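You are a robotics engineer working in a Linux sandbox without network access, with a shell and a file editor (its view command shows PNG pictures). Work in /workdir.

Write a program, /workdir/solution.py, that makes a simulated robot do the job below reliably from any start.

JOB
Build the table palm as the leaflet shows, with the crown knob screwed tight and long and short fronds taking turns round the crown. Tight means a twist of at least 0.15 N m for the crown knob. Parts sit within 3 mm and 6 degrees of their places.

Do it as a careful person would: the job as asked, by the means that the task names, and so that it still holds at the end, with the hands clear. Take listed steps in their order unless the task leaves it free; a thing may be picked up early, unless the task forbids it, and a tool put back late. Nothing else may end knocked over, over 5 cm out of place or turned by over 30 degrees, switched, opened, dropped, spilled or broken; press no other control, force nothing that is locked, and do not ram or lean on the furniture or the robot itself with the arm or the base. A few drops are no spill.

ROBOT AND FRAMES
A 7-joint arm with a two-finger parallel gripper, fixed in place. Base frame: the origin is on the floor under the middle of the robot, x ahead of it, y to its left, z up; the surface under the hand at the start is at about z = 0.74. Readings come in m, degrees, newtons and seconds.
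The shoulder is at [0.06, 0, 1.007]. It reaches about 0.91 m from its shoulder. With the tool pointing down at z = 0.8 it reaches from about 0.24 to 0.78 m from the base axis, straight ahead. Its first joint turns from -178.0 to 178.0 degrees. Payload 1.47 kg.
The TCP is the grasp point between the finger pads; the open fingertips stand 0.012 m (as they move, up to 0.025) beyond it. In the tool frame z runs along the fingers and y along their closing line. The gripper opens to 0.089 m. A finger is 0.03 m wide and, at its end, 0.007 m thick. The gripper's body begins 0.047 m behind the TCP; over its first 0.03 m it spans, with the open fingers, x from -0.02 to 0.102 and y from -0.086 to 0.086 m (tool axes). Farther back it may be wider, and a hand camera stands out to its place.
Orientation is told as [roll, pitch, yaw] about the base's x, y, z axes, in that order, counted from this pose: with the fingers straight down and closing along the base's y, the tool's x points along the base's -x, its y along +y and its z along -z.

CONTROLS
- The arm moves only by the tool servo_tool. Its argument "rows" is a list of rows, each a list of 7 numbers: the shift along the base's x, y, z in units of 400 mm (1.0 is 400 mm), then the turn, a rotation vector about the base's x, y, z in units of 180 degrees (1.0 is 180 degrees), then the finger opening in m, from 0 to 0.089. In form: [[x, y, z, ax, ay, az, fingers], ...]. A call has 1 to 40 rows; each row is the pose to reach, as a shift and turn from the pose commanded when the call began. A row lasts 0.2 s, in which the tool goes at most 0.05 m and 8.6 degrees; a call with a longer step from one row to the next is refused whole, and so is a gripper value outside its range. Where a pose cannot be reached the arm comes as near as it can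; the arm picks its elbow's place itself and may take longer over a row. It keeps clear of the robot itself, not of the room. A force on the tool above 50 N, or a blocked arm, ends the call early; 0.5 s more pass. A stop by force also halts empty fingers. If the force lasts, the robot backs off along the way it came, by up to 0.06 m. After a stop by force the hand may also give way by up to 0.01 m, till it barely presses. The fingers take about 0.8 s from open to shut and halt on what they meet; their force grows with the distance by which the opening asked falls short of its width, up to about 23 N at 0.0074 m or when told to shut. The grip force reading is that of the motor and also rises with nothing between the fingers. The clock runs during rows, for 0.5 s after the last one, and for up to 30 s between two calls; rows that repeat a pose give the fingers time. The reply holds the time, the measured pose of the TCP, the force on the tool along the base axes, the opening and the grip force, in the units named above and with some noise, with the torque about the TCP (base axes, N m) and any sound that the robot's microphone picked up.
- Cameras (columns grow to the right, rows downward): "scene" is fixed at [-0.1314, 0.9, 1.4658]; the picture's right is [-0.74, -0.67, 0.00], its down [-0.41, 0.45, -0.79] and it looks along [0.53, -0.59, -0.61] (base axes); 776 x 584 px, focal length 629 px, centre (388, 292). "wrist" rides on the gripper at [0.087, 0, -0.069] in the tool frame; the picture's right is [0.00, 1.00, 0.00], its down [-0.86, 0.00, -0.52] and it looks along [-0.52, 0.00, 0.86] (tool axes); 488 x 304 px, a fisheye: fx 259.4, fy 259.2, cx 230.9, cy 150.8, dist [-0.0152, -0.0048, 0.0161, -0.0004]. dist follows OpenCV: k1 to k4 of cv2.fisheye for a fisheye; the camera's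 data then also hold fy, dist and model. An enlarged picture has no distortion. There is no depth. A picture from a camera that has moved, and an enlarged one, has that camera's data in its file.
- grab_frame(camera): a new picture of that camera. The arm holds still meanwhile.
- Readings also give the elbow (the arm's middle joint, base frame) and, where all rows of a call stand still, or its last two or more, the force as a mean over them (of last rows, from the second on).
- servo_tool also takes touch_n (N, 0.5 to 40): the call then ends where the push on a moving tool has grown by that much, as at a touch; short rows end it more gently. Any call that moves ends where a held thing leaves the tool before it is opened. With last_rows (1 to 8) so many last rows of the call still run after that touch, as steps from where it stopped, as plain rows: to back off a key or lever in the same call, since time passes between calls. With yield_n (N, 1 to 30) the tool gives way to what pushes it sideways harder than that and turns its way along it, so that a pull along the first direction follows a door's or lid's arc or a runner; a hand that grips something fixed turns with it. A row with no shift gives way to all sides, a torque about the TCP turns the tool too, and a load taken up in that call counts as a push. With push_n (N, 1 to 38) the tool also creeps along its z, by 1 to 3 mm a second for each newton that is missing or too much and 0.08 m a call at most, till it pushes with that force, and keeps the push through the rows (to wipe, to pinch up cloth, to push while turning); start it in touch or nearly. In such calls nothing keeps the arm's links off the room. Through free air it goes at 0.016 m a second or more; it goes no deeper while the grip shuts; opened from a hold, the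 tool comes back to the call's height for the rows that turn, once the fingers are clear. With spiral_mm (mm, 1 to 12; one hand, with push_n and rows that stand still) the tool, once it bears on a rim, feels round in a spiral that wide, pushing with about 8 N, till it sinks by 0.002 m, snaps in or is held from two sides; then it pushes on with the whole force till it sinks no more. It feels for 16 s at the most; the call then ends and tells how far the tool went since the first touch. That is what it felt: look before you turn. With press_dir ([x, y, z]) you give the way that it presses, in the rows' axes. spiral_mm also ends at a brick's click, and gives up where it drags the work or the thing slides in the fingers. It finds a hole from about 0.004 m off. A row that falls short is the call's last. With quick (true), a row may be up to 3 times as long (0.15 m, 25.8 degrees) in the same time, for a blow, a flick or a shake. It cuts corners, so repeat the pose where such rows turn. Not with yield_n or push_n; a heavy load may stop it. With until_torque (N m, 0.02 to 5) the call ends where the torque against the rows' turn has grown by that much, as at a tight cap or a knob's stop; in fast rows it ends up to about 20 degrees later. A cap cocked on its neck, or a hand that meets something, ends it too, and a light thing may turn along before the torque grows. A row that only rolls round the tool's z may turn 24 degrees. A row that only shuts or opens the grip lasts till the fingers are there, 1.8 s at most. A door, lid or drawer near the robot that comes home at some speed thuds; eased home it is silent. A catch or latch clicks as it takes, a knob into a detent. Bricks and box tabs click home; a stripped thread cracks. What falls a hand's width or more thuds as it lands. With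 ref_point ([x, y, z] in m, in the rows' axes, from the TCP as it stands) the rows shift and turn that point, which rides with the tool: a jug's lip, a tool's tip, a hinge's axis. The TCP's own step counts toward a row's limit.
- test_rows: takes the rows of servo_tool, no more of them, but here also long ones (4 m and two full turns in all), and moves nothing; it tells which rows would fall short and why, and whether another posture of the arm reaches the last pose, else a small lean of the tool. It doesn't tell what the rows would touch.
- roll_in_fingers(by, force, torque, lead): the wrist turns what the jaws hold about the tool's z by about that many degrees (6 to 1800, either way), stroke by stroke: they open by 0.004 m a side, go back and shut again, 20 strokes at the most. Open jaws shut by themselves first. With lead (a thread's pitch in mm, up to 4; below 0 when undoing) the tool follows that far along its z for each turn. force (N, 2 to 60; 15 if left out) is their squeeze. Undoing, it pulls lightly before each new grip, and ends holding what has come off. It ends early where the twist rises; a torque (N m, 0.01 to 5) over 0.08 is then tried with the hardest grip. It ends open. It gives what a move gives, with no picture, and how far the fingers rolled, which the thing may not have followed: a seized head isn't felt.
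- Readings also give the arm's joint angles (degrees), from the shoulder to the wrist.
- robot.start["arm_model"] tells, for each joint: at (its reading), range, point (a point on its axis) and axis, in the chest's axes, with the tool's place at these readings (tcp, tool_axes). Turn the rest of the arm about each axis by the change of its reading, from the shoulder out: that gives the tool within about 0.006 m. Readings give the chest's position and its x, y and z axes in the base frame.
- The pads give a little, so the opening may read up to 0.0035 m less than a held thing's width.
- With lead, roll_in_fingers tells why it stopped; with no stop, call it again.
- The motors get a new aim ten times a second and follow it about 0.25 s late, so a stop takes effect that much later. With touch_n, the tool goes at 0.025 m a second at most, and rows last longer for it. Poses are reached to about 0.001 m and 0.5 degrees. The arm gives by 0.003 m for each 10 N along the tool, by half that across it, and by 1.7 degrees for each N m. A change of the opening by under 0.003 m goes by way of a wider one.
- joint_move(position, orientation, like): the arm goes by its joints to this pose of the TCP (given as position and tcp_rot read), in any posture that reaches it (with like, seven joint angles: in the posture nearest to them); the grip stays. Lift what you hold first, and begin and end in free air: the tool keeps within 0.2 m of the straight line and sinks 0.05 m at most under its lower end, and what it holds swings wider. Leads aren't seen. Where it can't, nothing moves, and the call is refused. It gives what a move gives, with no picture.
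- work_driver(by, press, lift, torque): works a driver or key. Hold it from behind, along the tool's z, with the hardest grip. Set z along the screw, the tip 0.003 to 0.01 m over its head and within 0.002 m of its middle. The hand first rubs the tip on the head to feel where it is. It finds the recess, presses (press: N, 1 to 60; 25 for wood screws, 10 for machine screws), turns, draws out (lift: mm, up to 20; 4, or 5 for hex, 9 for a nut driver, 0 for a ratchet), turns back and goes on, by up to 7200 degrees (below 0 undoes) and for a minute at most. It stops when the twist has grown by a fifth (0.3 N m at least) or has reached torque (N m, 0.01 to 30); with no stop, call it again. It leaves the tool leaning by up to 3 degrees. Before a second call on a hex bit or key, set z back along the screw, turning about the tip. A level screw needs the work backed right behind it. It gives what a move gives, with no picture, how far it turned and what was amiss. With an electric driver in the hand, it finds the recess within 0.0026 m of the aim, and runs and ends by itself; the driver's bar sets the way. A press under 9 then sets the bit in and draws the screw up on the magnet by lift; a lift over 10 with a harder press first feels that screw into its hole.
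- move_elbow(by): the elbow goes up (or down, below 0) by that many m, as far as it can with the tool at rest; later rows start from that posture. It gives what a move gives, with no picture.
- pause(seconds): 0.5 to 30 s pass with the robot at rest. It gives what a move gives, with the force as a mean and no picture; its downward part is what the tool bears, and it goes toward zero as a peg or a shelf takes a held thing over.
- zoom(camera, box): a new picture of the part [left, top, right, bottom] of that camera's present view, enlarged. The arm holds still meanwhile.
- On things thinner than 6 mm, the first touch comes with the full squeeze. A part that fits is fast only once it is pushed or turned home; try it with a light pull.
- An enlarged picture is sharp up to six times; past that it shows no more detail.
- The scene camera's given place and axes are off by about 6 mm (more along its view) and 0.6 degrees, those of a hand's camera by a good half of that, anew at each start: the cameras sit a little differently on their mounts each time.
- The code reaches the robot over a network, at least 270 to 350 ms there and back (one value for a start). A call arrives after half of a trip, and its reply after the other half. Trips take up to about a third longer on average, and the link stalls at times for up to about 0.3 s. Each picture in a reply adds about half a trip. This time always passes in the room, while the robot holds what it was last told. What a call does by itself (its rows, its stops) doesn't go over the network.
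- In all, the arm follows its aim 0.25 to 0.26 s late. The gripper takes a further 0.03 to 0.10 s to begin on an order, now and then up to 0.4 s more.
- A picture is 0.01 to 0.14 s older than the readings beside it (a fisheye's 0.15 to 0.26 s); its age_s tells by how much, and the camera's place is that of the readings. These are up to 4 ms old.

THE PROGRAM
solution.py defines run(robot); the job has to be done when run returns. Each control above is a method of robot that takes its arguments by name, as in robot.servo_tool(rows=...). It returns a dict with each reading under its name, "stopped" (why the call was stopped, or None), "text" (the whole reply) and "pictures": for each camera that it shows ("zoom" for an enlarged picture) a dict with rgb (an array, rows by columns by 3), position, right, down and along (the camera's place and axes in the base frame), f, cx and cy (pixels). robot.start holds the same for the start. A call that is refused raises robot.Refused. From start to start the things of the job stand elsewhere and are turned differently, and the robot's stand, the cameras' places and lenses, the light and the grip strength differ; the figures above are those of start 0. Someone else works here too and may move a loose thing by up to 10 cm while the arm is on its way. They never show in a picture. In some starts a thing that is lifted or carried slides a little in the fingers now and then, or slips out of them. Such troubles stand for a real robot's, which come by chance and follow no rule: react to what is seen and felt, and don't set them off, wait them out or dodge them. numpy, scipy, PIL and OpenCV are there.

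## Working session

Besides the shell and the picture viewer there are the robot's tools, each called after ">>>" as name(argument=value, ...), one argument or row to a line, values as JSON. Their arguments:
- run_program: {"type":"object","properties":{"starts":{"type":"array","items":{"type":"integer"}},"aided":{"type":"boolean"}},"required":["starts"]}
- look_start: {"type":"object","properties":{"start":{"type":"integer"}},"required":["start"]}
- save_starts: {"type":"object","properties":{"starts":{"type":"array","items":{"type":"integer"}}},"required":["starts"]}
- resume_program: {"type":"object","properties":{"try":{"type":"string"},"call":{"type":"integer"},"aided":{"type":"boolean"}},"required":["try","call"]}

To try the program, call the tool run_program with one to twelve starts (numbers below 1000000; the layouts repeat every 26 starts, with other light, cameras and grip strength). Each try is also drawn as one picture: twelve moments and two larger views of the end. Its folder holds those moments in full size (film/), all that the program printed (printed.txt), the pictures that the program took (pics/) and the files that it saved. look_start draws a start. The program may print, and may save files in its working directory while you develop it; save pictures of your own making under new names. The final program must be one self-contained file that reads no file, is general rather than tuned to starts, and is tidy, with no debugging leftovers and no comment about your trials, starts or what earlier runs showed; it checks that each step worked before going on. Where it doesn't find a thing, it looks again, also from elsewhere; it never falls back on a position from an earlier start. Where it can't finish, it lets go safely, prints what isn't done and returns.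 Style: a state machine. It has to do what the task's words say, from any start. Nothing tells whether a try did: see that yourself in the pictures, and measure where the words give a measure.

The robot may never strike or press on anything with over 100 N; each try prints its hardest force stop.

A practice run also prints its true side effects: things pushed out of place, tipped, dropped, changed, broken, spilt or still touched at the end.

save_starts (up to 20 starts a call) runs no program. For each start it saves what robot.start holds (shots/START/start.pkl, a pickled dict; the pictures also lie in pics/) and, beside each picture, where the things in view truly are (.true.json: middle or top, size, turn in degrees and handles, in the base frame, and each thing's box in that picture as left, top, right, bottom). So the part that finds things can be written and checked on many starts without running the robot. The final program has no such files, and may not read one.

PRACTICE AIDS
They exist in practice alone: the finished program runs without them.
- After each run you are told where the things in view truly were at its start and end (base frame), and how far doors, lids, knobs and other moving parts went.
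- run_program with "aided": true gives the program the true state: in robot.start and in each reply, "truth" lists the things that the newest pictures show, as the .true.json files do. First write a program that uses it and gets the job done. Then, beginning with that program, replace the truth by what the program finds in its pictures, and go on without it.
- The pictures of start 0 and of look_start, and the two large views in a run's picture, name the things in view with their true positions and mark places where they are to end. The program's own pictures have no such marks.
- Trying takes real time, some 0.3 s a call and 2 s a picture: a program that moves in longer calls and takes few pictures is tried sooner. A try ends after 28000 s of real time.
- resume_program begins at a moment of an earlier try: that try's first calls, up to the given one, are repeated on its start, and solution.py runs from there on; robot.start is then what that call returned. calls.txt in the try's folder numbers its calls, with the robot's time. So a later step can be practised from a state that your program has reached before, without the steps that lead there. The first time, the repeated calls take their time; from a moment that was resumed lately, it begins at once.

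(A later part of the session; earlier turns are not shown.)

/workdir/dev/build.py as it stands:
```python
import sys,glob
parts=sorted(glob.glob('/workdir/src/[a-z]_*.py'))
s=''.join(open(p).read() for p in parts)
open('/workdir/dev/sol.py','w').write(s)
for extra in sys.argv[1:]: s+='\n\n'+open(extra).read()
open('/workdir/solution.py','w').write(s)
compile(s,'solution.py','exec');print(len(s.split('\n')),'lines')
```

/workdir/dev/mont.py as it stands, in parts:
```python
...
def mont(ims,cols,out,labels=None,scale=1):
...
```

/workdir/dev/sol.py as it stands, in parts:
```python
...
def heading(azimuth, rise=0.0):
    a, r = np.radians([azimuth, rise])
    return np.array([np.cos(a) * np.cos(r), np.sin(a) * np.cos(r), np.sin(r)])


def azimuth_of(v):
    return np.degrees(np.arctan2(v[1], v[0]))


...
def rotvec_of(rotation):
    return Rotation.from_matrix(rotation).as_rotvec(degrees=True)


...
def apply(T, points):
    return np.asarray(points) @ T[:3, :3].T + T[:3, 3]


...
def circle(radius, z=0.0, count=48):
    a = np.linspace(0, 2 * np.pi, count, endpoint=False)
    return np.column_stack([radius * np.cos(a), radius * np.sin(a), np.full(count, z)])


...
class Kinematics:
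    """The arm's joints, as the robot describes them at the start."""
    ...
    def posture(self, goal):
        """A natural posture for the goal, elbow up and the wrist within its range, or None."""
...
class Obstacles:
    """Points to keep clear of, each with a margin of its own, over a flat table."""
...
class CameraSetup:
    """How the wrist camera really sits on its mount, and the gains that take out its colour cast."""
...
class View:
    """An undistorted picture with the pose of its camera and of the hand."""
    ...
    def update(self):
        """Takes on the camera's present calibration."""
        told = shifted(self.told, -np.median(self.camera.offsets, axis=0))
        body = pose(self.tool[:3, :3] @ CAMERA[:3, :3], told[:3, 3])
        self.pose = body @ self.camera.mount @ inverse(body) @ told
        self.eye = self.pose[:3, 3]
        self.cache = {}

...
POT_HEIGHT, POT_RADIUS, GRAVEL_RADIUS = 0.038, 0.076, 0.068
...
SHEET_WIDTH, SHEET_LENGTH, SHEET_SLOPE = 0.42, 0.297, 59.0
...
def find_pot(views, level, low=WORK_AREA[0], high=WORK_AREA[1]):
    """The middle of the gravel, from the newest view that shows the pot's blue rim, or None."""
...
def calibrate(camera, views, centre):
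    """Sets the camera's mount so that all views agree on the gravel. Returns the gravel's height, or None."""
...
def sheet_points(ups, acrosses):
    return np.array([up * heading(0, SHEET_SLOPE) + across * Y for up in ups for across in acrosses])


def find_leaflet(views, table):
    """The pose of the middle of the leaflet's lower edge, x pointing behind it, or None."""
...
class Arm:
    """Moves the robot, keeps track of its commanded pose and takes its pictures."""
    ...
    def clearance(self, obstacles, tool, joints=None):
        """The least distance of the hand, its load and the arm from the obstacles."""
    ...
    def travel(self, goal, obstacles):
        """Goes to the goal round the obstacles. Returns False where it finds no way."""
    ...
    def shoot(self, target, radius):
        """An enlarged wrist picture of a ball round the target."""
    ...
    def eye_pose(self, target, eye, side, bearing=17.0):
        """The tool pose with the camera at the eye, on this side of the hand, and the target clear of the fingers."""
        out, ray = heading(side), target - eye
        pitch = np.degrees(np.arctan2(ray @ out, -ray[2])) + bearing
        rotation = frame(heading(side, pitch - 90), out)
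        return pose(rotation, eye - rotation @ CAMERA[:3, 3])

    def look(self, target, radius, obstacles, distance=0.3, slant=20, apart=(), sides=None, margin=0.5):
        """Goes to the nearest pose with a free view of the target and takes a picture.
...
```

View /workdir/start0/pics/000_scene.png

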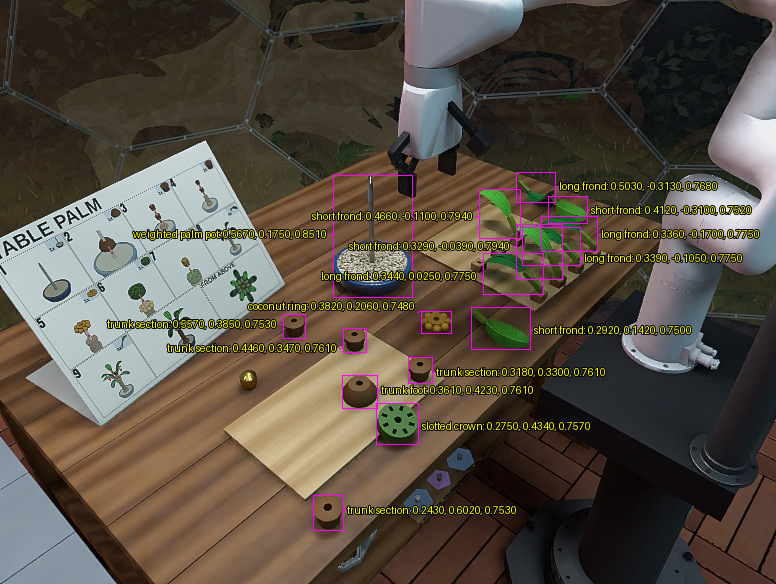

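```bash
cd /workdir; cat dev/off.py dev/mont.py; cat dev/frfit.py; ls shots/0 shots/0/pics; python -c "
import json;print(json.dumps(json.load(open('shots/0/pics/'+[f for f in __import__('os').listdir('shots/0/pics') if 'scene' in f and 'true' in f][0])))[:3500])"
```

```text
import sys;sys.path.insert(0,'/workdir/dev')
from sol import *
import pickle,time,json,glob
from mont import mont
np.set_printoptions(precision=4,suppress=True,linewidth=200)
def old(s):
    D=pickle.load(open(f'/workdir/runs/009_start{s}/log.pkl','rb'));cam=CameraSetup();V=[]
    for e in D['log']:
        if e['cam']=='wrist':
            v=View(e['pic'],cam,pose(e['R'],e['p']),e['opening']);v.tag=e['tag'];V.append(v)
    for v in V: v.update()
    return V,D,cam
import sys,numpy as np
from PIL import Image, ImageDraw
def mont(ims,cols,out,labels=None,scale=1):
    ims=[Image.fromarray(i) if isinstance(i,np.ndarray) else (Image.open(i) if isinstance(i,str) else i) for i in ims]
    if scale!=1: ims=[i.resize((int(i.width*scale),int(i.height*scale)),Image.LANCZOS) for i in ims]
    w=max(i.width for i in ims);h=max(i.height for i in ims);rows=-(-len(ims)//cols)
    M=Image.new('RGB',(w*cols,h*rows));d=ImageDraw.Draw(M)
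    for k,i in enumerate(ims):
        M.paste(i,((k%cols)*w,(k//cols)*h))
        if labels: d.text(((k%cols)*w+3,(k//cols)*h+3),str(labels[k]),fill=(255,255,0))
    M.save(out)
if __name__=='__main__':
    fs=sys.argv[4:]; mont(fs,int(sys.argv[2]),sys.argv[1],[f.split('/')[-1][:-4] for f in fs],float(sys.argv[3]))
import sys;sys.path.insert(0,'dev')
from core0 import *
from mont import mont
from lib0 import rpy
X0=np.r_[np.array([1.535,3.359,6.173])/1000,np.radians([0.354,-0.009,-0.179])]
def build(p,N):
    # mm
    h1,p3x,p3z,p4x,p4z,p5x,p5z,p6x,p6z=p[:9]
    bz=p[9:17].reshape(4,2);wc=p[17:23];sw0,sw1,dr0,dr1,m,hw0,hw1,hr,tw,msw,mdr,u0=p[23:35]
    prof=np.array([[-4,0],[4,0],[p3x,p3z],[p4x,p4z],[p5x,p5z],[p6x,p6z],[-4,h1]])
    hulls=[np.array([[x,y,z] for x,z in prof for y in (-3.9,3.9)]),
           np.array([[x*a,y*b,z] for a,b,z in ((4,2.5,0),(4,2.5,-15.5),(2.8,1.3,-18)) for x in(-1,1) for y in (-1,1)])]
    def B(u):
        u=u[:,None];P=(1-u)**3*bz[0]+3*u*(1-u)**2*bz[1]+3*u*u*(1-u)*bz[2]+u**3*bz[3]
        T=(1-u)**2*(bz[1]-bz[0])+2*u*(1-u)*(bz[2]-bz[1])+u*u*(bz[3]-bz[2]);T=T/np.linalg.norm(T,axis=1)[:,None]
        z=np.zeros(len(u));return np.c_[P[:,0],z,P[:,1]],np.c_[T[:,0],z,T[:,1]],np.c_[-T[:,1],z,T[:,0]]
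    s=np.linspace(0,1,N);P,T,Nn=B(u0/100+(1-u0/100)*s);Y=np.array([0,1.,0])
    w=np.polynomial.chebyshev.chebval(2*s-1,wc)[:,None];s=s[:,None]
    leaves=[]
    for sg in (1,-1):
        tip=P+w*(sg*Y-Nn*dr0/20)+T*(sw0+w*sw1/20)-Nn*dr1
        mid=P+w*m/20*sg*Y+T*msw/20*(sw0+w*sw1/20)-Nn*mdr*w/20
        hv=T*(hw0+hw1*s)+Nn*tw
        leaves+=list(np.stack([P-T*hr,mid-hv,tip,mid+hv,P+T*hr],1))
    P,T,Nn=B(np.linspace(0,1,9));r=np.linspace(2.4,0.7,9)[:,None]
    ring=np.stack([P+r*(np.cos(a)*Nn+np.sin(a)*Y) for a in np.arange(6)*np.pi/3],1)
    ribs=[np.r_[ring[i],ring[i+1]] for i in range(8)]
    return [h/1000 for h in hulls+ribs],np.array(leaves)/1000
def render(v,model,R,t,roi,ss):
    x0,y0,x1,y1=roi;im=np.zeros((int((y1-y0)*ss),int((x1-x0)*ss)),np.uint8)
    f=lambda P:(((v.proj(P@R.T+t)-[x0-0.5,y0-0.5])*ss-0.5)*16).round().clip(-1e6,1e6).astype(np.int32)
    for h in model[0]: cv2.fillConvexPoly(im,cv2.convexHull(f(h)),255,8,4)
    for l in f(model[1]): cv2.fillPoly(im,[l],255,8,4)
    return cv2.resize(im,(x1-x0,y1-y0),interpolation=cv2.INTER_AREA).astype(np.float32)/255
def soft(rgb):
    a=rgb.astype(np.float32);l=np.log(cv2.GaussianBlur(a,(0,0),0.6)+6);x=l[...,1]-l[...,0];y=l[...,1]-l[...,2]
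    fg=((x+0.45*y>0.34)&(x>0)).astype(np.uint8);k=np.ones((3,3),np.uint8)
    F=cv2.erode(fg,k).astype(np.float32)[...,None];Bk=cv2.erode(1-fg,k,iterations=2).astype(np.float32)[...,None]
    bl=lambda x:cv2.GaussianBlur(x,(0,0),3).reshape(x.shape)
    cf=bl(a*F)/(bl(F)+1e-9);cb=bl(a*Bk)/(bl(Bk)+1e-9);d=cf-cb
    d=d-0.9*cb*((d*cb).sum(2)/((cb*cb).sum(2)+1e-6))[...,None]
    al=np.clip(((a-cb)*d).sum(2)/np.maximum(((cf-cb)*d).sum(2),20),0,1);al[F[...,0]>0]=1;al[Bk[...,0]>0]=0
    al[bl(F)[...,0]<1e-4]=0;al[bl(Bk)[...,0]<1e-4]=1
    return al
P0={'long':np.array([11,37,22,38,30,30,30,13,20.5, 36,27,66,52,104,44,124,11, 18.6,-3.1,-7.3,-0.8,0,0, 2,5,2,0.5,12,2.2,0.8,2.5,0,10,1,3.]),
    'short':np.array([9,25,30,27,38,22,41,8,25, 25,38,38,72,72,88,98,70, 16.6,-3,-6.4,-0.3,0,0, 1,6,2,0.5,12,2.2,0.8,2.5,0,10,1,3.])}
def data(kind):
    L=pickle.load(open('runs/004_start0/log.pkl','rb'));L5=pickle.load(open('runs/005_start0/log.pkl','rb'))
    G=[]
    ids=range(8,14) if kind=='long' else range(14,21)
    G.append([View(L[i]['pic'],X0) for i in ids])
    G.append([View(L5[15 if kind=='long' else 21]['pic'])])
    return G,L5
if __name__=='__main__':
    kind=sys.argv[1];N=int(sys.argv[2]);G,L5=data(kind);p=P0[kind].copy()
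    poses=[np.r_[0,0.05,0,[0.2835,0.025,0.764] if kind=='long' else [0.417,-0.110,0.764]]]
    e=L5[15 if kind=='long' else 21];v=G[1][0]
    Rf=e['R']@np.diag([1,-1,-1.]);uv=np.array([521,349])/0.85 if kind=='long' else np.array([1811-1319,368])/0.85
    d=v.rays(uv);poses.append(np.r_[Rot.from_matrix(Rf).as_rotvec(),v.C+d*((e['p']-v.C)@d)])
    items=[]
    for gi,g in enumerate(G):
        for v in g:
            a=v.rgb.astype(np.float32);al=soft(v.rgb);g_=green(v.rgb)
            wt=np.ones(al.shape,np.float32)
            if gi==1:
                hue=cv2.cvtColor(v.rgb,cv2.COLOR_RGB2HSV)[...,0]
                al=soft(np.where(((hue>88)&(hue<130))[...,None],np.uint8([60,50,40]),v.rgb))
                wt[:405,(448 if kind=='long' else 447):606]=0;wt[:,690:]=0
                wt[cv2.dilate(((hue>95)&(hue<130)).astype(np.uint8),np.ones((3,3)))>0]=0
            items.append(dict(v=v,g=gi,al=al,wt=wt))
    def unpack(x):
        ps=[(Rot.from_rotvec(x[35+6*i:38+6*i]/60).as_matrix()@Rot.from_rotvec(poses[i][:3]).as_matrix(),poses[i][3:]+x[38+6*i:41+6*i]/1000) for i in range(len(poses))]
        return build(x[:35],N),ps
    x=np.r_[p,np.zeros(12)]
    try:
        x=np.load(f'dev/fr_{kind}_{N}.npy');stages=[(2,0,6,0.3),(1,0,8,0.15)]
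    except: stages=[(8,1,6,1.0),(5,0,6,0.8),(3,0,6,0.5),(2,0,10,0.3),(1,0,12,0.15)]
    x0=np.r_[p,np.zeros(12)]
    for sig,poseonly,its,h in stages:
      for it in range(its):
        m,ps=unpack(x)
        for I in items:
            H,W=I['al'].shape;full=render(I['v'],m,*ps[I['g']],(0,0,W,H),1)>0.3
            k=int(2*sig+5);band=cv2.dilate(full.astype(np.uint8),np.ones((2*k+1,2*k+1)))
            n,lab=cv2.connectedComponents((I['al']>0.5).astype(np.uint8))
            ys,xs=np.nonzero(band);I['roi']=(xs.min(),ys.min(),xs.max()+1,ys.max()+1);sl=np.s_[ys.min():ys.max()+1,xs.min():xs.max()+1]
            I['w']=(band*I['wt']*((render(I['v'],(m[0][1:2],m[1][:0]),*ps[0],(0,0,W,H),1)<0.1) if I['g']==0 else 1))[sl];I['o']=I['al'][sl]
        def res(x):
            m,ps=unpack(x);st=max(1,int(sig))
            return np.concatenate([st*cv2.GaussianBlur((render(I['v'],m,*ps[I['g']],I['roi'],4 if sig<2 else 2)-I['o'])*I['w'],(0,0),sig*0.7)[::st,::st].ravel() for I in items])
        r=res(x);idx=range(35,len(x)) if poseonly else range(len(x))
        J=np.array([(res(x+h*np.eye(len(x))[i])-res(x-h*np.eye(len(x))[i]))/(2*h) for i in idx]).T
        w=1/(1+(r/max(1,int(sig))/0.5)**2);idx=list(idx);lam=np.where(np.array(idx)<35,0.3,0.01)
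        dx=-np.linalg.solve(J.T@(J*w[:,None])+np.diag(lam+2),J.T@(w*r)+lam*(x-x0)[idx]);x[idx]+=dx*min(1,4/np.abs(dx).max())*1.2
      print(sig,round(float((r**2).sum())),flush=True)
    np.save(f'dev/fr_{kind}_{N}.npy',x);print(x.round(2).tolist());m,ps=unpack(x)
    allp=np.concatenate(m[0]+[m[1].reshape(-1,3)]);print('bbox',allp.min(0),allp.max(0),np.ptp(allp,axis=0));print(ps[0][1],Rot.from_matrix(ps[0][0]).as_rotvec(degrees=True))
    ims=[]
    for I in items:
        a=render(I['v'],m,*ps[I['g']],I['roi'],4);ims.append((np.dstack([a,I['o'],I['w']*0.3])*255).astype(np.uint8))
    mont(ims,4,f'pics/fit_{kind}{N}.png')
shots/0:
pics
start.pkl

shots/0/pics:
000_scene.json
000_scene.png
000_scene.true.json
000_wrist.json
000_wrist.png
000_wrist.true.json
{"time_s": 0.0, "things": [{"name": "weighted palm pot", "centre": [0.567, 0.175, 0.851], "size": [0.152, 0.152, 0.222], "yaw": 162.0, "tilt": 0, "foot_top_z": [0.74, 0.962], "box": [333, 175, 412, 297]}, {"name": "trunk foot", "centre": [0.361, 0.423, 0.761], "size": [0.054, 0.051, 0.026], "yaw": 94.0, "tilt": 0, "foot_top_z": [0.748, 0.774], "box": [342, 375, 377, 408]}, {"name": "trunk section", "centre": [0.446, 0.347, 0.761], "size": [0.037, 0.035, 0.027], "yaw": -179.0, "tilt": 0, "foot_top_z": [0.748, 0.775], "box": [343, 328, 366, 352]}, {"name": "trunk section", "centre": [0.557, 0.385, 0.753], "size": [0.037, 0.035, 0.027], "yaw": 161.0, "tilt": 0, "foot_top_z": [0.74, 0.767], "box": [283, 314, 305, 338]}, {"name": "trunk section", "centre": [0.318, 0.33, 0.761], "size": [0.037, 0.035, 0.027], "yaw": -145.0, "tilt": 0, "foot_top_z": [0.748, 0.775], "box": [408, 357, 432, 383]}, {"name": "trunk section", "centre": [0.243, 0.602, 0.753], "size": [0.037, 0.035, 0.027], "yaw": -34.0, "tilt": 0, "foot_top_z": [0.74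, 0.767], "box": [313, 495, 343, 530]}, {"name": "coconut ring", "centre": [0.382, 0.206, 0.748], "size": [0.052, 0.052, 0.016], "yaw": -93.0, "tilt": 0, "foot_top_z": [0.74, 0.756], "box": [421, 311, 451, 333]}, {"name": "slotted crown", "centre": [0.275, 0.434, 0.757], "size": [0.058, 0.058, 0.022], "yaw": 73.0, "tilt": 14, "foot_top_z": [0.738, 0.776], "box": [376, 403, 418, 444]}, {"name": "long frond", "centre": [0.344, 0.025, 0.775], "size": [0.129, 0.052, 0.061], "yaw": -2.0, "tilt": 3, "foot_top_z": [0.741, 0.809], "box": [483, 253, 543, 294]}, {"name": "short frond", "centre": [0.292, 0.142, 0.75], "size": [0.103, 0.046, 0.098], "yaw": -153.0, "tilt": 70, "foot_top_z": [0.703, 0.798], "box": [471, 307, 530, 349]}, {"name": "long frond", "centre": [0.339, -0.105, 0.775], "size": [0.129, 0.052, 0.061], "yaw": -2.0, "tilt": 3, "foot_top_z": [0.741, 0.809], "box": [522, 227, 580, 265]}, {"name": "short frond", "centre": [0.329, -0.039, 0.794], "size": [0.103, 0.046, 0.098], "yaw": -2.0, "tilt": 3, "foot_top_z": [0.743, 0.846], "box": [516, 224, 562, 279]}, {"name": "long frond", "centre": [0.503, -0.313, 0.768], "size": [0.129, 0.052, 0.061], "yaw": 157.0, "tilt": 160, "foot_top_z": [0.716, 0.82], "box": [516, 172, 555, 202]}, {"name": "short frond", "centre": [0.412, -0.31, 0.752], "size": [0.103, 0.046, 0.098], "yaw": -167.0, "tilt": 74, "foot_top_z": [0.712, 0.792], "box": [548, 196, 587, 223]}, {"name": "long frond", "centre": [0.336, -0.17, 0.775], "size": [0.129, 0.052, 0.061], "yaw": -2.0, "tilt": 3, "foot_top_z": [0.741, 0.809], "box": [541, 216, 597, 251]}, {"name": "short frond", "centre": [0.466, -0.11, 0.794], "size": [0.103, 0.046, 0.098], "yaw": -2.0, "tilt": 3, "foot_top_z": [0.743, 0.846], "box": [479, 189, 520, 238]}]}
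```

```bash
cd /workdir; cat > dev/ext.py <<'E'
from off import *
for s in range(13):
    f=glob.glob(f'/workdir/shots/{s}/pics/*scene.true.json')[0];T=json.load(open(f))['things']
    P=np.array([t['centre'] for t in T]);st=pickle.load(open(f'/workdir/shots/{s}/start.pkl','rb'))
    r=np.hypot(P[:,0]-0.06,P[:,1]);az=np.degrees(np.arctan2(P[:,1],P[:,0]-0.06))
    print(s,len(T),P.min(0)[:2],P.max(0)[:2],'r',r.min().round(2),r.max().round(2),'az',az.min().round(),az.max().round(),st['position'],st['joint angles'])
E
cd dev; python ext.py; cat ../runs/009_start2/calls.txt | head -20; ls ../runs/009_start2 ../runs/009_start2/pics | head -40
```

```text
0 16 [ 0.243 -0.313] [0.567 0.602] r 0.27 0.63 az -41.0 73.0 [0.4161, 0.2026, 1.0202] [64.9, -15.7, -31.6, 121.9, -8.6, 71.8, -143.0]
1 16 [ 0.345 -0.279] [0.639 0.596] r 0.37 0.78 az -32.0 61.0 [0.3084, 0.2797, 1.0075] [47.7, -19.8, 0.6, 130.1, 0.2, 69.8, -131.8]
2 16 [ 0.203 -0.38 ] [0.577 0.494] r 0.24 0.6 az -52.0 72.0 [0.3991, -0.2346, 1.048] [-40.1, -13.1, 4.8, 117.3, 1.1, 75.7, 144.3]
3 16 [ 0.322 -0.186] [0.636 0.586] r 0.35 0.79 az -26.0 64.0 [0.4536, 0.0918, 1.039] [54.8, -18.5, -36.1, 120.0, -11.1, 75.4, -157.1]
4 16 [ 0.238 -0.445] [0.686 0.435] r 0.23 0.68 az -56.0 62.0 [0.4427, -0.1343, 1.0439] [-44.7, -15.6, 22.3, 119.1, 6.0, 75.4, 155.3]
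5 16 [ 0.235 -0.377] [0.498 0.588] r 0.19 0.65 az -54.0 64.0 [0.3606, -0.0467, 1.1032] [69.6, -58.1, -41.1, 121.2, -35.5, 105.9, -146.2]
6 16 [ 0.291 -0.206] [0.647 0.715] r 0.27 0.81 az -27.0 69.0 [0.4799, -0.0059, 0.9966] [83.4, -39.7, -67.4, 120.8, -36.8, 79.4, -150.3]
7 16 [ 0.216 -0.392] [0.559 0.488] r 0.28 0.65 az -59.0 72.0 [0.3855, 0.3426, 1.0067] [43.9, -0.7, 2.5, 111.2, 0.0, 69.5, -133.6]
8 16 [ 0.243 -0.211] [0.548 0.648] r 0.26 0.79 az -35.0 72.0 [0.3006, 0.3287, 1.0767] [52.5, -13.9, 1.1, 113.4, 0.3, 80.5, -126.5]
9 16 [ 0.333 -0.272] [0.665 0.574] r 0.32 0.81 az -43.0 61.0 [0.4405, 0.1856, 1.0193] [85.0, -18.3, -52.3, 119.1, -15.1, 72.9, -141.3]
10 16 [ 0.285 -0.341] [0.576 0.616] r 0.24 0.79 az -47.0 63.0 [0.4427, 0.0683, 1.0131] [86.7, -42.0, -58.7, 124.4, -35.3, 82.3, -138.7]
11 16 [ 0.226 -0.381] [0.611 0.542] r 0.21 0.59 az -57.0 66.0 [0.4039, 0.2256, 1.0768] [52.8, -13.8, -17.1, 112.6, -4.1, 80.6, -143.1]
12 16 [ 0.266 -0.298] [0.6   0.687] r 0.31 0.77 az -40.0 67.0 [0.3496, 0.3611, 1.0037] [50.0, -2.6, 1.3, 113.8, 0.1, 68.8, -128.8]
1 3.9 s joint_move
2 5.3 s servo_tool
3 5.8 s zoom
4 8.4 s servo_tool
5 8.8 s zoom
6 11.0 s servo_tool
7 11.5 s zoom
8 14.4 s servo_tool
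9 14.8 s zoom
10 16.9 s servo_tool
11 17.4 s zoom
12 20.3 s servo_tool
13 20.7 s zoom
14 23.4 s servo_tool
15 23.8 s zoom
16 26.1 s servo_tool
17 26.4 s zoom
18 29.0 s servo_tool
19 29.4 s zoom
20 30.1 s zoom
../runs/009_start2:
calls.txt
film
film.png
log.pkl
pics
printed.txt
solution.py

../runs/009_start2/pics:
000_scene.json
000_scene.png
000_wrist.json
000_wrist.png
004_zoom.json
004_zoom.png
006_zoom.json
006_zoom.png
009_zoom.json
009_zoom.png
011_zoom.json
011_zoom.png
014_zoom.json
014_zoom.png
016_zoom.json
016_zoom.png
019_zoom.json
019_zoom.png
021_zoom.json
021_zoom.png
024_zoom.json
024_zoom.png
025_zoom.json
025_zoom.png
026_zoom.json
026_zoom.png
027_zoom.json
027_zoom.png
030_zoom.json
030_zoom.png
```

```bash
cd /workdir; cat > dev/dbg.py <<'E'
# ---- debug layer (development only)
import pickle as _pk, time as _time
LOG = []
TAG = ['']
_shoot = Arm.shoot
def _logged_shoot(self, target, radius):
    v = _shoot(self, target, radius)
    e = dict(tag=TAG[0], raw=v.raw, f=v.focal, c=v.centre, told=v.told, tool=v.tool, opening=v.opening, off=self.camera.offsets[-1],
             target=np.array(target), time=self.reply.get('time'), truth=_TRUTH[0], n=_CALLS[0], mount=self.camera.mount.copy(), gains=self.camera.gains.copy(), joints=self.joints.copy())
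    v.index = len(LOG); LOG.append(1)
    with open('views.pkl', 'ab') as f: _pk.dump(e, f)
    return v
Arm.shoot = _logged_shoot
_TRUTH = [None]; _CALLS = [0]
def note(*a):
    with open('notes.txt', 'a') as f: print(f'[{_CALLS[0]} v{len(LOG)}]', *a, file=f)
class Spy:
    def __init__(self, robot):
        self._r = robot; self.start = robot.start; self.Refused = robot.Refused
        _TRUTH[0] = robot.start.get('truth')
        _pk.dump(dict(robot.start), open('start.pkl', 'wb'))
    def __getattr__(self, name):
        fn = getattr(self._r, name)
        def call(**k):
            _CALLS[0] += 1
            try: r = fn(**k)
            except self._r.Refused as e:
                with open('calls.log', 'a') as f: print(_CALLS[0], name, 'REFUSED', e, file=f)
                raise
            if r.get('truth') is not None and name in ('zoom', 'grab_frame'): _TRUTH[0] = r['truth']
            with open('calls.log', 'a') as f:
                print(_CALLS[0], TAG[0], name, {a: (len(b) if a == 'rows' else b) for a, b in k.items()}, 't', r.get('time'), r.get('position'), r.get('tcp_rot'), 'F', r.get('mean force', r.get('wrist_force')), 'M', r.get('moment'), 'w', r.get('opening'), r.get('grasp_force'),
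                      'STOP ' + str(r['stopped']) if r.get('stopped') else '', [l for l in r.get('text', '').split('\n') if l.split(':')[0] not in _KNOWN][:6] if name != 'zoom' else '', file=f)
            return r
        return call
_KNOWN = {'time', 'position', 'tcp_rot', 'wrist_force', 'moment', 'opening', 'grasp_force', 'joint angles', 'elbow', 'chest position', 'chest axes', 'mean force', ''}
np.set_printoptions(precision=4, suppress=True, linewidth=200)
E
cat > dev/x_collect.py <<'E'
def cyl(r, z0, z1, step=0.008):
    return np.vstack([circle(r, z, max(int(2*np.pi*r/step), 4)) for z in np.linspace(z0, z1, int((z1-z0)/step)+2)])
CAL = ((0,0,14,.34,17),(0,80,35,.34,17),(90,90,28,.34,28),(90,180,25,.5,17),(0,180,30,.34,12),(-90,180,25,.5,17),(-90,-90,28,.34,28),(0,-80,35,.34,17))
def run(robot):
    robot = Spy(robot); arm = Arm(robot); truth0 = robot.start['truth']
    things = truth0['things'] if isinstance(truth0, dict) else truth0
    sh = arm.joints_model.shoulder
    column = (cyl(0.07, 0.75, 1.1, 0.02) + sh*[1,1,0], 0.01)
    high = Obstacles([column], 0.975)
    table = 0.74
    stops = [(az, 0.36, 0.42) for az in (-55,-22,11,44,75)] + [(az, 0.66, 0.58) for az in (65,43,21,-1,-23,-45)]
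    if arm.tool[1,3] > 0: stops = [(az, 0.36, 0.42) for az in (75,44,11,-22,-55)] + [(az, 0.66, 0.58) for az in (-45,-23,-1,21,43,65)]
    TAG[0] = 'survey'; survey = []
    for az, r, e in stops:
        base = np.r_[sh[:2], table]; target = base + r*heading(az)
        tool = arm.eye_pose(target, base + e*heading(az) + 0.47*Z, az, 24)
        if arm.travel(tool, high): survey.append(arm.shoot(target, 0.27))
        else: note('survey miss', az, r)
    for v in survey: v.update()
    t = _time.time(); pot = find_pot(survey, table + POT_HEIGHT); note('pot', pot[:3,3], _time.time()-t)
    centre = pot[:3,3]; out = azimuth_of(centre - sh)
    rod = (cyl(0.005, 0.78, 0.962) + centre*[1,1,0], 0.02)
    leaflet = find_leaflet(survey, table); note('leaflet', leaflet[:3,3], azimuth_of(leaflet[:3,0]))
    sheet = (apply(leaflet, sheet_points(np.linspace(0, SHEET_LENGTH, 16), np.linspace(-.21, .21, 22))), 0.012)
    obs = Obstacles([column, rod, sheet], 0.86)
    TAG[0] = 'cal'; views = []
    for side, around, slant, dist, bearing in CAL:
        tool = arm.eye_pose(centre, centre + dist*heading(out+around, 90-slant), out+side, bearing)
        if arm.clearance(obs, tool) > 0.01 and arm.travel(tool, obs): views.append(arm.shoot(centre, 0.085))
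        else: note('cal miss', side, around, arm.clearance(obs, tool))
    for v in views: v.update()
    t = _time.time(); z = calibrate(arm.camera, views, centre)
    note('cal', z, arm.camera.mount[:3,3]*1000, rotvec_of(arm.camera.mount[:3,:3]), arm.camera.gains, _time.time()-t)
    obs = Obstacles([column, rod, sheet, (cyl(0.076, 0.74, 0.78) + centre*[1,1,0], 0.005)] + [(np.array([t['centre']]), 0.07 if 'frond' in t['name'] else 0.03) for t in things if 'pot' not in t['name']], 0.74)
    todo = [t for t in things if 'pot' not in t['name']]
    todo.sort(key=lambda t: -azimuth_of(np.array(t['centre']) - sh))
    held = set()
    for t in todo:
        c = np.array(t['centre']); TAG[0] = t['name'] + ' ' + str(things.index(t)); frond = 'frond' in t['name']
        inrack = frond and t['tilt'] <= 4 and c[2] > 0.772 and abs(t['yaw']) < 15
        if inrack and t['name'] in held: continue
        if inrack: held.add(t['name'])
        vs = []
        o = Obstacles([column, rod, sheet, (cyl(0.076, 0.74, 0.78) + centre*[1,1,0], 0.005)], 0.84)
        for k in range(3 if frond else 1):
            try: vs.append(arm.look(c, 0.085 if frond else 0.05, o, distance=0.28, slant=25 if frond else 18, apart=vs))
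            except Trouble as e: note('look', TAG[0], e)
    note('done', arm.reply['time'])
E
python dev/build.py dev/dbg.py dev/x_collect.py
```

```text
905 lines
```

>>> run_program(
  starts=[0,9],
  aided=true,
)

```text
start 0: the program ran to its end; ended at 173 s after 128 calls; force stops 0; side effects: none; picture: runs/010_start0/film.png
truly, at the start (base frame, m): weighted palm pot middle [0.567, 0.175, 0.851], turned 162.0 degrees; trunk foot middle [0.361, 0.423, 0.761], turned 94.0 degrees; trunk section middle [0.446, 0.347, 0.761], turned -179.0 degrees; trunk section middle [0.557, 0.385, 0.753], turned 161.0 degrees; trunk section middle [0.318, 0.33, 0.761], turned -145.0 degrees; trunk section middle [0.243, 0.602, 0.753], turned -34.0 degrees; coconut ring middle [0.382, 0.206, 0.748], turned -93.0 degrees; slotted crown middle [0.275, 0.434, 0.757], turned 73.0 degrees; long frond middle [0.344, 0.025, 0.775], turned -2.0 degrees; short frond middle [0.292, 0.142, 0.75], turned -153.0 degrees; long frond middle [0.339, -0.105, 0.775], turned -2.0 degrees; short frond middle [0.329, -0.039, 0.794], turned -2.0 degrees; long frond middle [0.503, -0.313, 0.768], turned 157.0 degrees; short frond middle [0.412, -0.31, 0.752], turned -167.0 degrees; long frond middle [0.336, -0.17, 0.775], turned -2.0 degrees; short frond middle [0.466, -0.11, 0.794], turned -2.0 degrees
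truly, at the end (base frame, m): weighted palm pot middle [0.567, 0.175, 0.851], turned 162.0 degrees; trunk foot middle [0.361, 0.423, 0.761], turned 94.0 degrees; trunk section middle [0.446, 0.347, 0.761], turned -179.0 degrees; trunk section middle [0.557, 0.385, 0.753], turned 161.0 degrees; trunk section middle [0.318, 0.33, 0.761], turned -145.0 degrees; trunk section middle [0.243, 0.602, 0.753], turned -34.0 degrees; coconut ring middle [0.382, 0.206, 0.748], turned -93.0 degrees; slotted crown middle [0.275, 0.434, 0.757], turned 73.0 degrees; long frond middle [0.344, 0.025, 0.775], turned -2.0 degrees; short frond middle [0.292, 0.142, 0.75], turned -153.0 degrees; long frond middle [0.339, -0.105, 0.775], turned -2.0 degrees; short frond middle [0.329, -0.039, 0.794], turned -2.0 degrees; long frond middle [0.503, -0.313, 0.768], turned 157.0 degrees; short frond middle [0.412, -0.31, 0.752], turned -167.0 degrees; long frond middle [0.336, -0.17, 0.775], turned -2.0 degrees; short frond middle [0.466, -0.11, 0.794], turned -2.0 degrees

start 9: the program crashed; ended at 45 s after 35 calls; force stops 0; side effects: none; picture: runs/010_start9/film.png
truly, at the start (base frame, m): weighted palm pot middle [0.665, 0.182, 0.851], turned -38.0 degrees; trunk foot middle [0.523, 0.378, 0.761], turned -170.0 degrees; trunk section middle [0.634, 0.574, 0.753], turned -106.0 degrees; trunk section middle [0.645, 0.426, 0.753], turned -39.0 degrees; trunk section middle [0.474, 0.145, 0.753], turned 125.0 degrees; trunk section middle [0.453, 0.532, 0.761], turned -165.0 degrees; coconut ring middle [0.333, 0.498, 0.748], turned 72.0 degrees; slotted crown middle [0.339, 0.343, 0.751], turned -130.0 degrees; long frond middle [0.446, 0.021, 0.775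], turned -4.0 degrees; short frond middle [0.335, 0.161, 0.75], turned 118.0 degrees; long frond middle [0.437, -0.109, 0.775], turned -4.0 degrees; short frond middle [0.429, -0.043, 0.794], turned -4.0 degrees; long frond middle [0.562, -0.222, 0.769], turned 151.0 degrees; short frond middle [0.573, 0.012, 0.794], turned -4.0 degrees; long frond middle [0.356, -0.272, 0.768], turned -49.0 degrees; short frond middle [0.564, -0.118, 0.794], turned -4.0 degrees
truly, at the end (base frame, m): weighted palm pot middle [0.665, 0.182, 0.851], turned -38.0 degrees; trunk foot middle [0.523, 0.378, 0.761], turned -170.0 degrees; trunk section middle [0.634, 0.574, 0.753], turned -106.0 degrees; trunk section middle [0.645, 0.426, 0.753], turned -39.0 degrees; trunk section middle [0.453, 0.532, 0.761], turned -165.0 degrees; coconut ring middle [0.333, 0.498, 0.748], turned 72.0 degrees; slotted crown middle [0.339, 0.343, 0.751], turned -130.0 degrees; short frond middle [0.335, 0.161, 0.75], turned 118.0 degrees; short frond middle [0.573, 0.012, 0.794], turned -4.0 degrees; long frond middle [0.356, -0.272, 0.768], turned -49.0 degrees; short frond middle [0.564, -0.118, 0.794], turned -4.0 degrees; crown knob middle [0.386, 0.433, 0.763], turned 0.0 degrees; trunk parts board middle [0.475, 0.456, 0.744], turned -90.0 degrees
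Traceback (most recent call last):
  File "solution.py", line 879, in run
    leaflet = find_leaflet(survey, table); note('leaflet', leaflet[:3,3], azimuth_of(leaflet[:3,0]))
                                                           ~~~~~~~^^^^^^
TypeError: 'NoneType' object is not subscriptable
```

```bash
cd /workdir; cat runs/010_start0/notes.txt runs/010_start9/notes.txt; head -c 3000 runs/010_start0/calls.log; cat >> dev/off.py <<'E'
def stream(path):
    out=[]
    with open(path,'rb') as f:
        while True:
            try: out.append(pickle.load(f))
            except EOFError: return out
def load(run,calibrated=True):
    d=glob.glob(f'/workdir/runs/{run}')[0];E=stream(d+'/views.pkl');cam=CameraSetup();V=[]
    cam.offsets=[e['off'] for e in E]
    if calibrated: cam.mount=E[-1]['mount'];cam.gains=E[-1]['gains']
    for e in E:
        v=View.__new__(View);v.raw=e['raw'];v.size=v.raw.shape[1::-1];v.focal=e['f'];v.centre=e['c'];v.camera=cam;v.tool=e['tool'];v.opening=e['opening'];v.told=e['told']
        v.tag=e['tag'];v.e=e;v.index=len(V);v.update();V.append(v)
    return V,pickle.load(open(d+'/start.pkl','rb')),cam
E
cd dev; python -c "
from off import *
V,st,cam=load('010_start9');mont([v.raw for v in V],4,'../pics/a.png',scale=0.7)
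V,st,cam=load('010_start0');mont([v.raw for v in V[:20]],5,'../pics/b.png',scale=0.6)"
```

```text
[37 v11] pot [0.566 0.174 0.778] 0.14632391929626465
[37 v11] leaflet [0.64  0.508 0.74 ] 10.0
[49 v15] cal miss 0 180 0.04
[60 v18] cal 0.77707870818383 [1.9435 2.6308 5.854 ] [ 0.3068 -0.0501 -0.0278] [1.004  1.     0.9991] 0.901414155960083
[128 v40] done 172.0
[35 v11] pot [0.666 0.186 0.778] 0.17529749870300293
1 survey servo_tool {'rows': 15} t 3.7 [0.1514, 0.3441, 1.1201] [0.2, 16.9, -105.1] F [-0.5, 0.1, 0.3] M [-0.01, -0.02, 0.02] w 0.0888 0.0  ["joints allow a turn about the tool's z of: [170.0, -230.0]"]
2 survey servo_tool {'rows': 1} t 4.8 [0.1515, 0.3441, 1.1199] [0.2, 16.8, -105.0] F [-0.03, 0.31, -0.05] M [0.05, -0.02, -0.02] w 0.0888 0.1  ["joints allow a turn about the tool's z of: [170.0, -230.0]"]
3 survey zoom {'camera': 'wrist', 'box': [96, 0, 365, 236]} t None None None F None M None w None None  
4 survey servo_tool {'rows': 6} t 7.3 [0.3197, 0.2485, 1.119] [-0.1, 16.5, -135.6] F [0.2, 0.5, 0.0] M [0.02, -0.03, -0.03] w 0.0888 0.1  ["joints allow a turn about the tool's z of: [190.0, -230.0]"]
5 survey servo_tool {'rows': 1} t 8.3 [0.3193, 0.2488, 1.1191] [-0.1, 16.5, -135.6] F [0.08, 0.35, 0.05] M [-0.01, -0.02, 0.01] w 0.0888 0.1  ["joints allow a turn about the tool's z of: [190.0, -230.0]"]
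6 survey zoom {'camera': 'wrist', 'box': [96, 0, 365, 238]} t None None None F None M None w None None  
7 survey servo_tool {'rows': 6} t 10.8 [0.4086, 0.0658, 1.1172] [-0.3, 16.7, -169.4] F [0.5, -1.1, -0.2] M [-0.02, -0.05, 0.02] w 0.0888 0.0  ["joints allow a turn about the tool's z of: [200.0, -230.0]"]
8 survey servo_tool {'rows': 1} t 11.8 [0.4086, 0.066, 1.1172] [-0.3, 16.7, -169.3] F [-0.07, -0.02, 0.06] M [-0.03, -0.04, -0.01] w 0.0888 0.0  ["joints allow a turn about the tool's z of: [200.0, -230.0]"]
9 survey zoom {'camera': 'wrist', 'box': [96, 0, 366, 235]} t None None None F None M None w None None  
10 survey servo_tool {'rows': 6} t 14.4 [0.3919, -0.1325, 1.1222] [0.1, 16.8, 158.1] F [0.0, 0.5, -0.2] M [0.02, -0.05, 0.04] w 0.0888 0.1  ["joints allow a turn about the tool's z of: [230.0, -230.0]"]
11 survey servo_tool {'rows': 1} t 15.4 [0.3921, -0.132, 1.1221] [0.1, 16.8, 158.2] F [0.2, 0.3, -0.27] M [0.03, 0.01, 0.01] w 0.0888 0.1  ["joints allow a turn about the tool's z of: [230.0, -230.0]"]
12 survey zoom {'camera': 'wrist', 'box': [98, 0, 365, 238]} t None None None F None M None w None None  
13 survey servo_tool {'rows': 6} t 17.9 [0.2647, -0.2913, 1.1152] [0.1, 16.8, 125.0] F [-0.2, -0.6, 0.9] M [-0.05, 0.0, 0.0] w 0.0888 0.0  ["joints allow a turn about the tool's z of: [230.0, -230.0]"]
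14 survey servo_tool {'rows': 1} t 18.9 [0.2649, -0.2913, 1.1154] [0.1, 16.8, 125.0] F [-0.18, 0.28, -0.17] M [0.01, 0.0, 0.02] w 0.0888 0.1  ["joints allow a turn about the tool's z of: [230.0, -230.0]"]
15 survey zoom {'camera': 'wrist', 'box': [96, 0, 366, 237]} t None None None F None M None w None None  
16 survey servo_tool {'rows': 6} t 21.4 [0.4445, -0.3853, 1.1019] [0.4, 33.5, 135.2] F [-0.6, 0.7, -0.3] M [0.01, 0.04, 0.0] w 0.0888 0.1  ["joints allow a turn about the tool's z of: [170.0, -220.0]"]
17 survey servo_tool {'rows': 1} t 22.5 [0.4441, -0.3853, 1.1018] [0.4, 33.6, 135.1] F [-0.03, -0.16, -0.31] M [-0.02, -0.01, -0.01] w 0.0888 0.1  ["joints allow a turn about the tool's z of: [170.0, -220.0]"]
18 survey zoom {'came
```

View /workdir/pics/a.png

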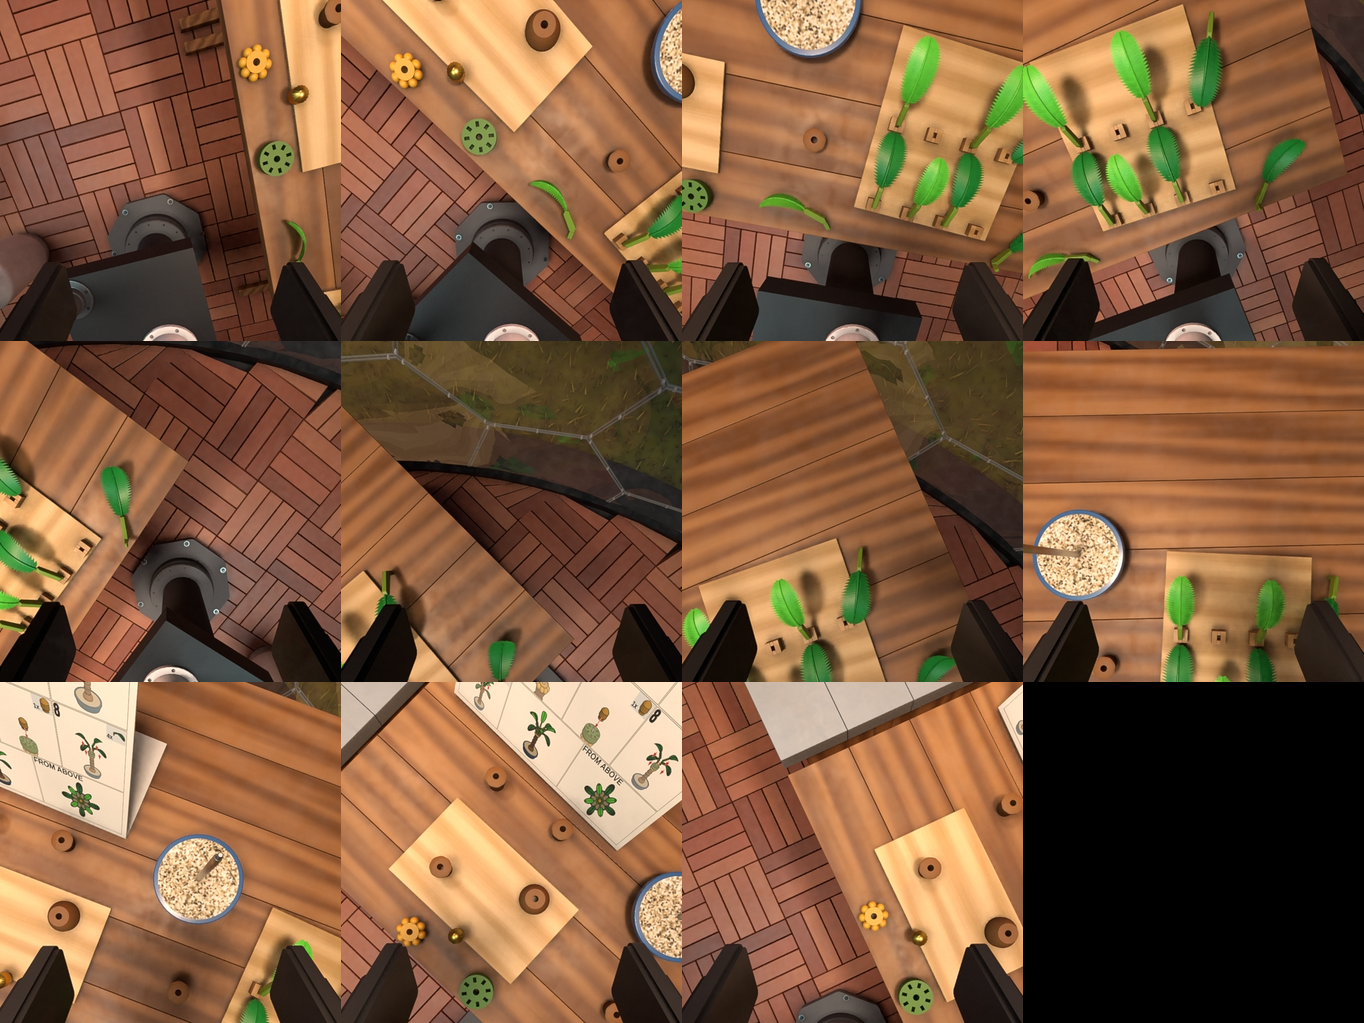

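```bash
cd /workdir; sed -i 's/"joints allow[^"]*"//' runs/010_start0/calls.log; sed -n 34,62p runs/010_start0/calls.log | cut -c1-200 | grep -v zoom; cd dev; python -c "
from off import *
V,st,cam=load('010_start0');K=Kinematics(st);a=Arm.__new__(Arm)
c=np.array([.566,.174,.778]);out=azimuth_of(c-K.shoulder)
T=a.eye_pose(c,c+.34*heading(out+180,60),out,12);print(T,K.posture(T))
for v in V[11:18]:print(v.e['joints'],K.posture(v.tool))
"
```

```text
35 survey servo_tool {'rows': 6} t 44.6 [0.2914, 0.4944, 1.1066] [-0.1, 33.8, -115.1] F [0.0, 0.9, -0.9] M [-0.01, 0.03, -0.01] w 0.0888 0.0  []
36 survey servo_tool {'rows': 1} t 45.6 [0.2918, 0.4943, 1.1063] [-0.2, 33.7, -115.2] F [0.28, -0.06, -0.16] M [0.01, 0.0, -0.01] w 0.0888 0.2  []
38 cal servo_tool {'rows': 12} t 50.9 [0.5648, 0.1756, 1.0327] [-0.3, 2.9, -160.8] F [0.4, 0.4, 0.1] M [-0.02, 0.03, 0.02] w 0.0888 0.1  []
39 cal servo_tool {'rows': 1} t 51.9 [0.5648, 0.1756, 1.0327] [-0.3, 3.0, -160.8] F [-0.28, -0.24, 0.04] M [-0.02, 0.01, 0.0] w 0.0888 0.1  []
41 cal servo_tool {'rows': 7} t 54.5 [0.4669, 0.3426, 0.9704] [-0.1, 9.9, -161.1] F [0.0, -0.6, 0.4] M [-0.02, 0.0, -0.03] w 0.0888 0.1  []
42 cal servo_tool {'rows': 1} t 55.6 [0.4671, 0.3426, 0.9708] [-0.1, 9.9, -161.1] F [0.09, 0.2, -0.24] M [0.01, 0.0, -0.02] w 0.0888 0.0  []
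44 cal servo_tool {'rows': 13} t 59.5 [0.5415, 0.2414, 1.012] [0.0, 0.2, -71.2] F [0.1, -0.9, 0.1] M [0.02, 0.06, -0.02] w 0.0888 0.1  []
45 cal servo_tool {'rows': 1} t 60.6 [0.5415, 0.2414, 1.0122] [0.0, 0.2, -71.2] F [0.09, -0.1, -0.12] M [0.01, 0.0, -0.01] w 0.0888 0.0  []
47 cal servo_tool {'rows': 8} t 63.5 [0.3858, 0.0472, 1.1408] [0.4, 16.7, -70.9] F [0.9, 0.2, 1.2] M [-0.01, 0.0, -0.02] w 0.0888 0.0  []
48 cal servo_tool {'rows': 1} t 64.6 [0.3861, 0.0475, 1.1406] [0.3, 16.7, -70.9] F [-0.55, -0.06, 0.05] M [0.01, -0.02, -0.01] w 0.0888 0.0  []
50 cal servo_tool {'rows': 25} t 71.0 [0.3462, 0.1643, 1.1378] [-0.2, 17.2, 108.8] F [0.4, -0.4, 0.0] M [-0.01, 0.01, 0.02] w 0.0888 0.1  []
51 cal servo_tool {'rows': 1} t 72.0 [0.3463, 0.1643, 1.1378] [-0.2, 17.1, 108.8] F [-0.63, -0.16, -0.19] M [0.03, -0.02, -0.01] w 0.0888 0.1  []
53 cal servo_tool {'rows': 8} t 74.8 [0.5872, 0.1078, 1.0087] [-0.1, -0.1, 109.3] F [-0.4, 0.2, 0.1] M [-0.02, 0.04, -0.03] w 0.0888 0.1  []
54 cal servo_tool {'rows': 1} t 75.9 [0.5869, 0.108, 1.0092] [-0.1, 0.0, 109.3] F [0.14, -0.39, 0.1] M [0.01, -0.02, 0.03] w 0.0888 0.1  []
56 cal servo_tool {'rows': 13} t 79.9 [0.595, -0.0227, 0.9755] [0.1, 10.0, -161.1] F [-0.2, -0.4, 0.3] M [-0.01, -0.01, 0.01] w 0.0888 0.0  []
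57 cal move_elbow {'by': 0.15} t 81.0 [0.595, -0.0224, 0.9755] [0.1, 10.0, -161.1] F [0.6, -0.2, 0.4] M [0.02, 0.0, 0.03] w 0.0888 0.1  ['out of reach, approached as far as the arm can: row 1']
58 cal servo_tool {'rows': 3} t 82.5 [0.5905, -0.0203, 0.9725] [0.1, 10.0, -161.1] F [0.7, 0.8, -0.5] M [-0.01, 0.01, 0.0] w 0.0888 0.1  []
59 cal servo_tool {'rows': 1} t 83.5 [0.5907, -0.0204, 0.9725] [0.1, 10.0, -161.1] F [-0.09, 0.07, 0.11] M [0.0, 0.01, 0.0] w 0.0888 0.0  []
61 trunk section 5 servo_tool {'rows': 23} t 90.6 [0.2887, 0.4921, 0.9158] [-0.1, 26.3, -106.9] F [-0.3, -0.6, 0.8] M [0.0, 0.04, 0.03] w 0.0888 0.0  []
62 trunk section 5 servo_tool {'rows': 1} t 91.6 [0.2886, 0.4924, 0.9162] [-0.1, 26.4, -106.8] F [0.42, 0.1, 0.19] M [-0.05, 0.0, 0.01] w 0.0888 0.1  []
[[ 0.7028  0.3251  0.6328  0.388 ]
 [ 0.2416 -0.9457  0.2176  0.1128]
 [ 0.6691  0.     -0.7431  0.9631]
 [ 0.      0.      0.      1.    ]] None
[ 34.4   8.8 -16.7  96.6   3.1  72.1  -2.2] [19.0301  8.4179  0.0043 96.6418  0.3229 71.9387 -0.2482]
[ 46.9   5.2  -5.7 112.8  -3.9  52.8  24.5] [ 41.4368   5.1916  -0.0669 112.7826  -4.604   52.9143  24.9639]
[ 35.4  12.1  -9.9  94.6   2.4  73.4 -83.8] [ 26.5207  11.986    0.0056  94.6706   0.2056  73.314  -82.3154]
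[  25.3  -25.6  -21.   112.     7.4   95.4 -102.1] [   0.0993  -23.2159   -2.8419  111.5751   14.6215   97.351  -110.3432]
[ -6.2 -30.1  33.9 112.5  -0.9  94.5  94.8] [ 38.2071 -22.9968   2.84   111.8745 -14.9069  97.2059 110.8601]
[-11.   12.9  25.5  95.4  -5.7  72.9  86.2] [11.5593 11.8151 -0.0004 95.4024  0.0143 72.6808 82.272 ]
[-27.8   5.3  25.1 113.    1.7  52.9 -22.8] [ -3.5957   4.8636   0.0553 112.9318   4.634   52.9972 -24.9064]
```

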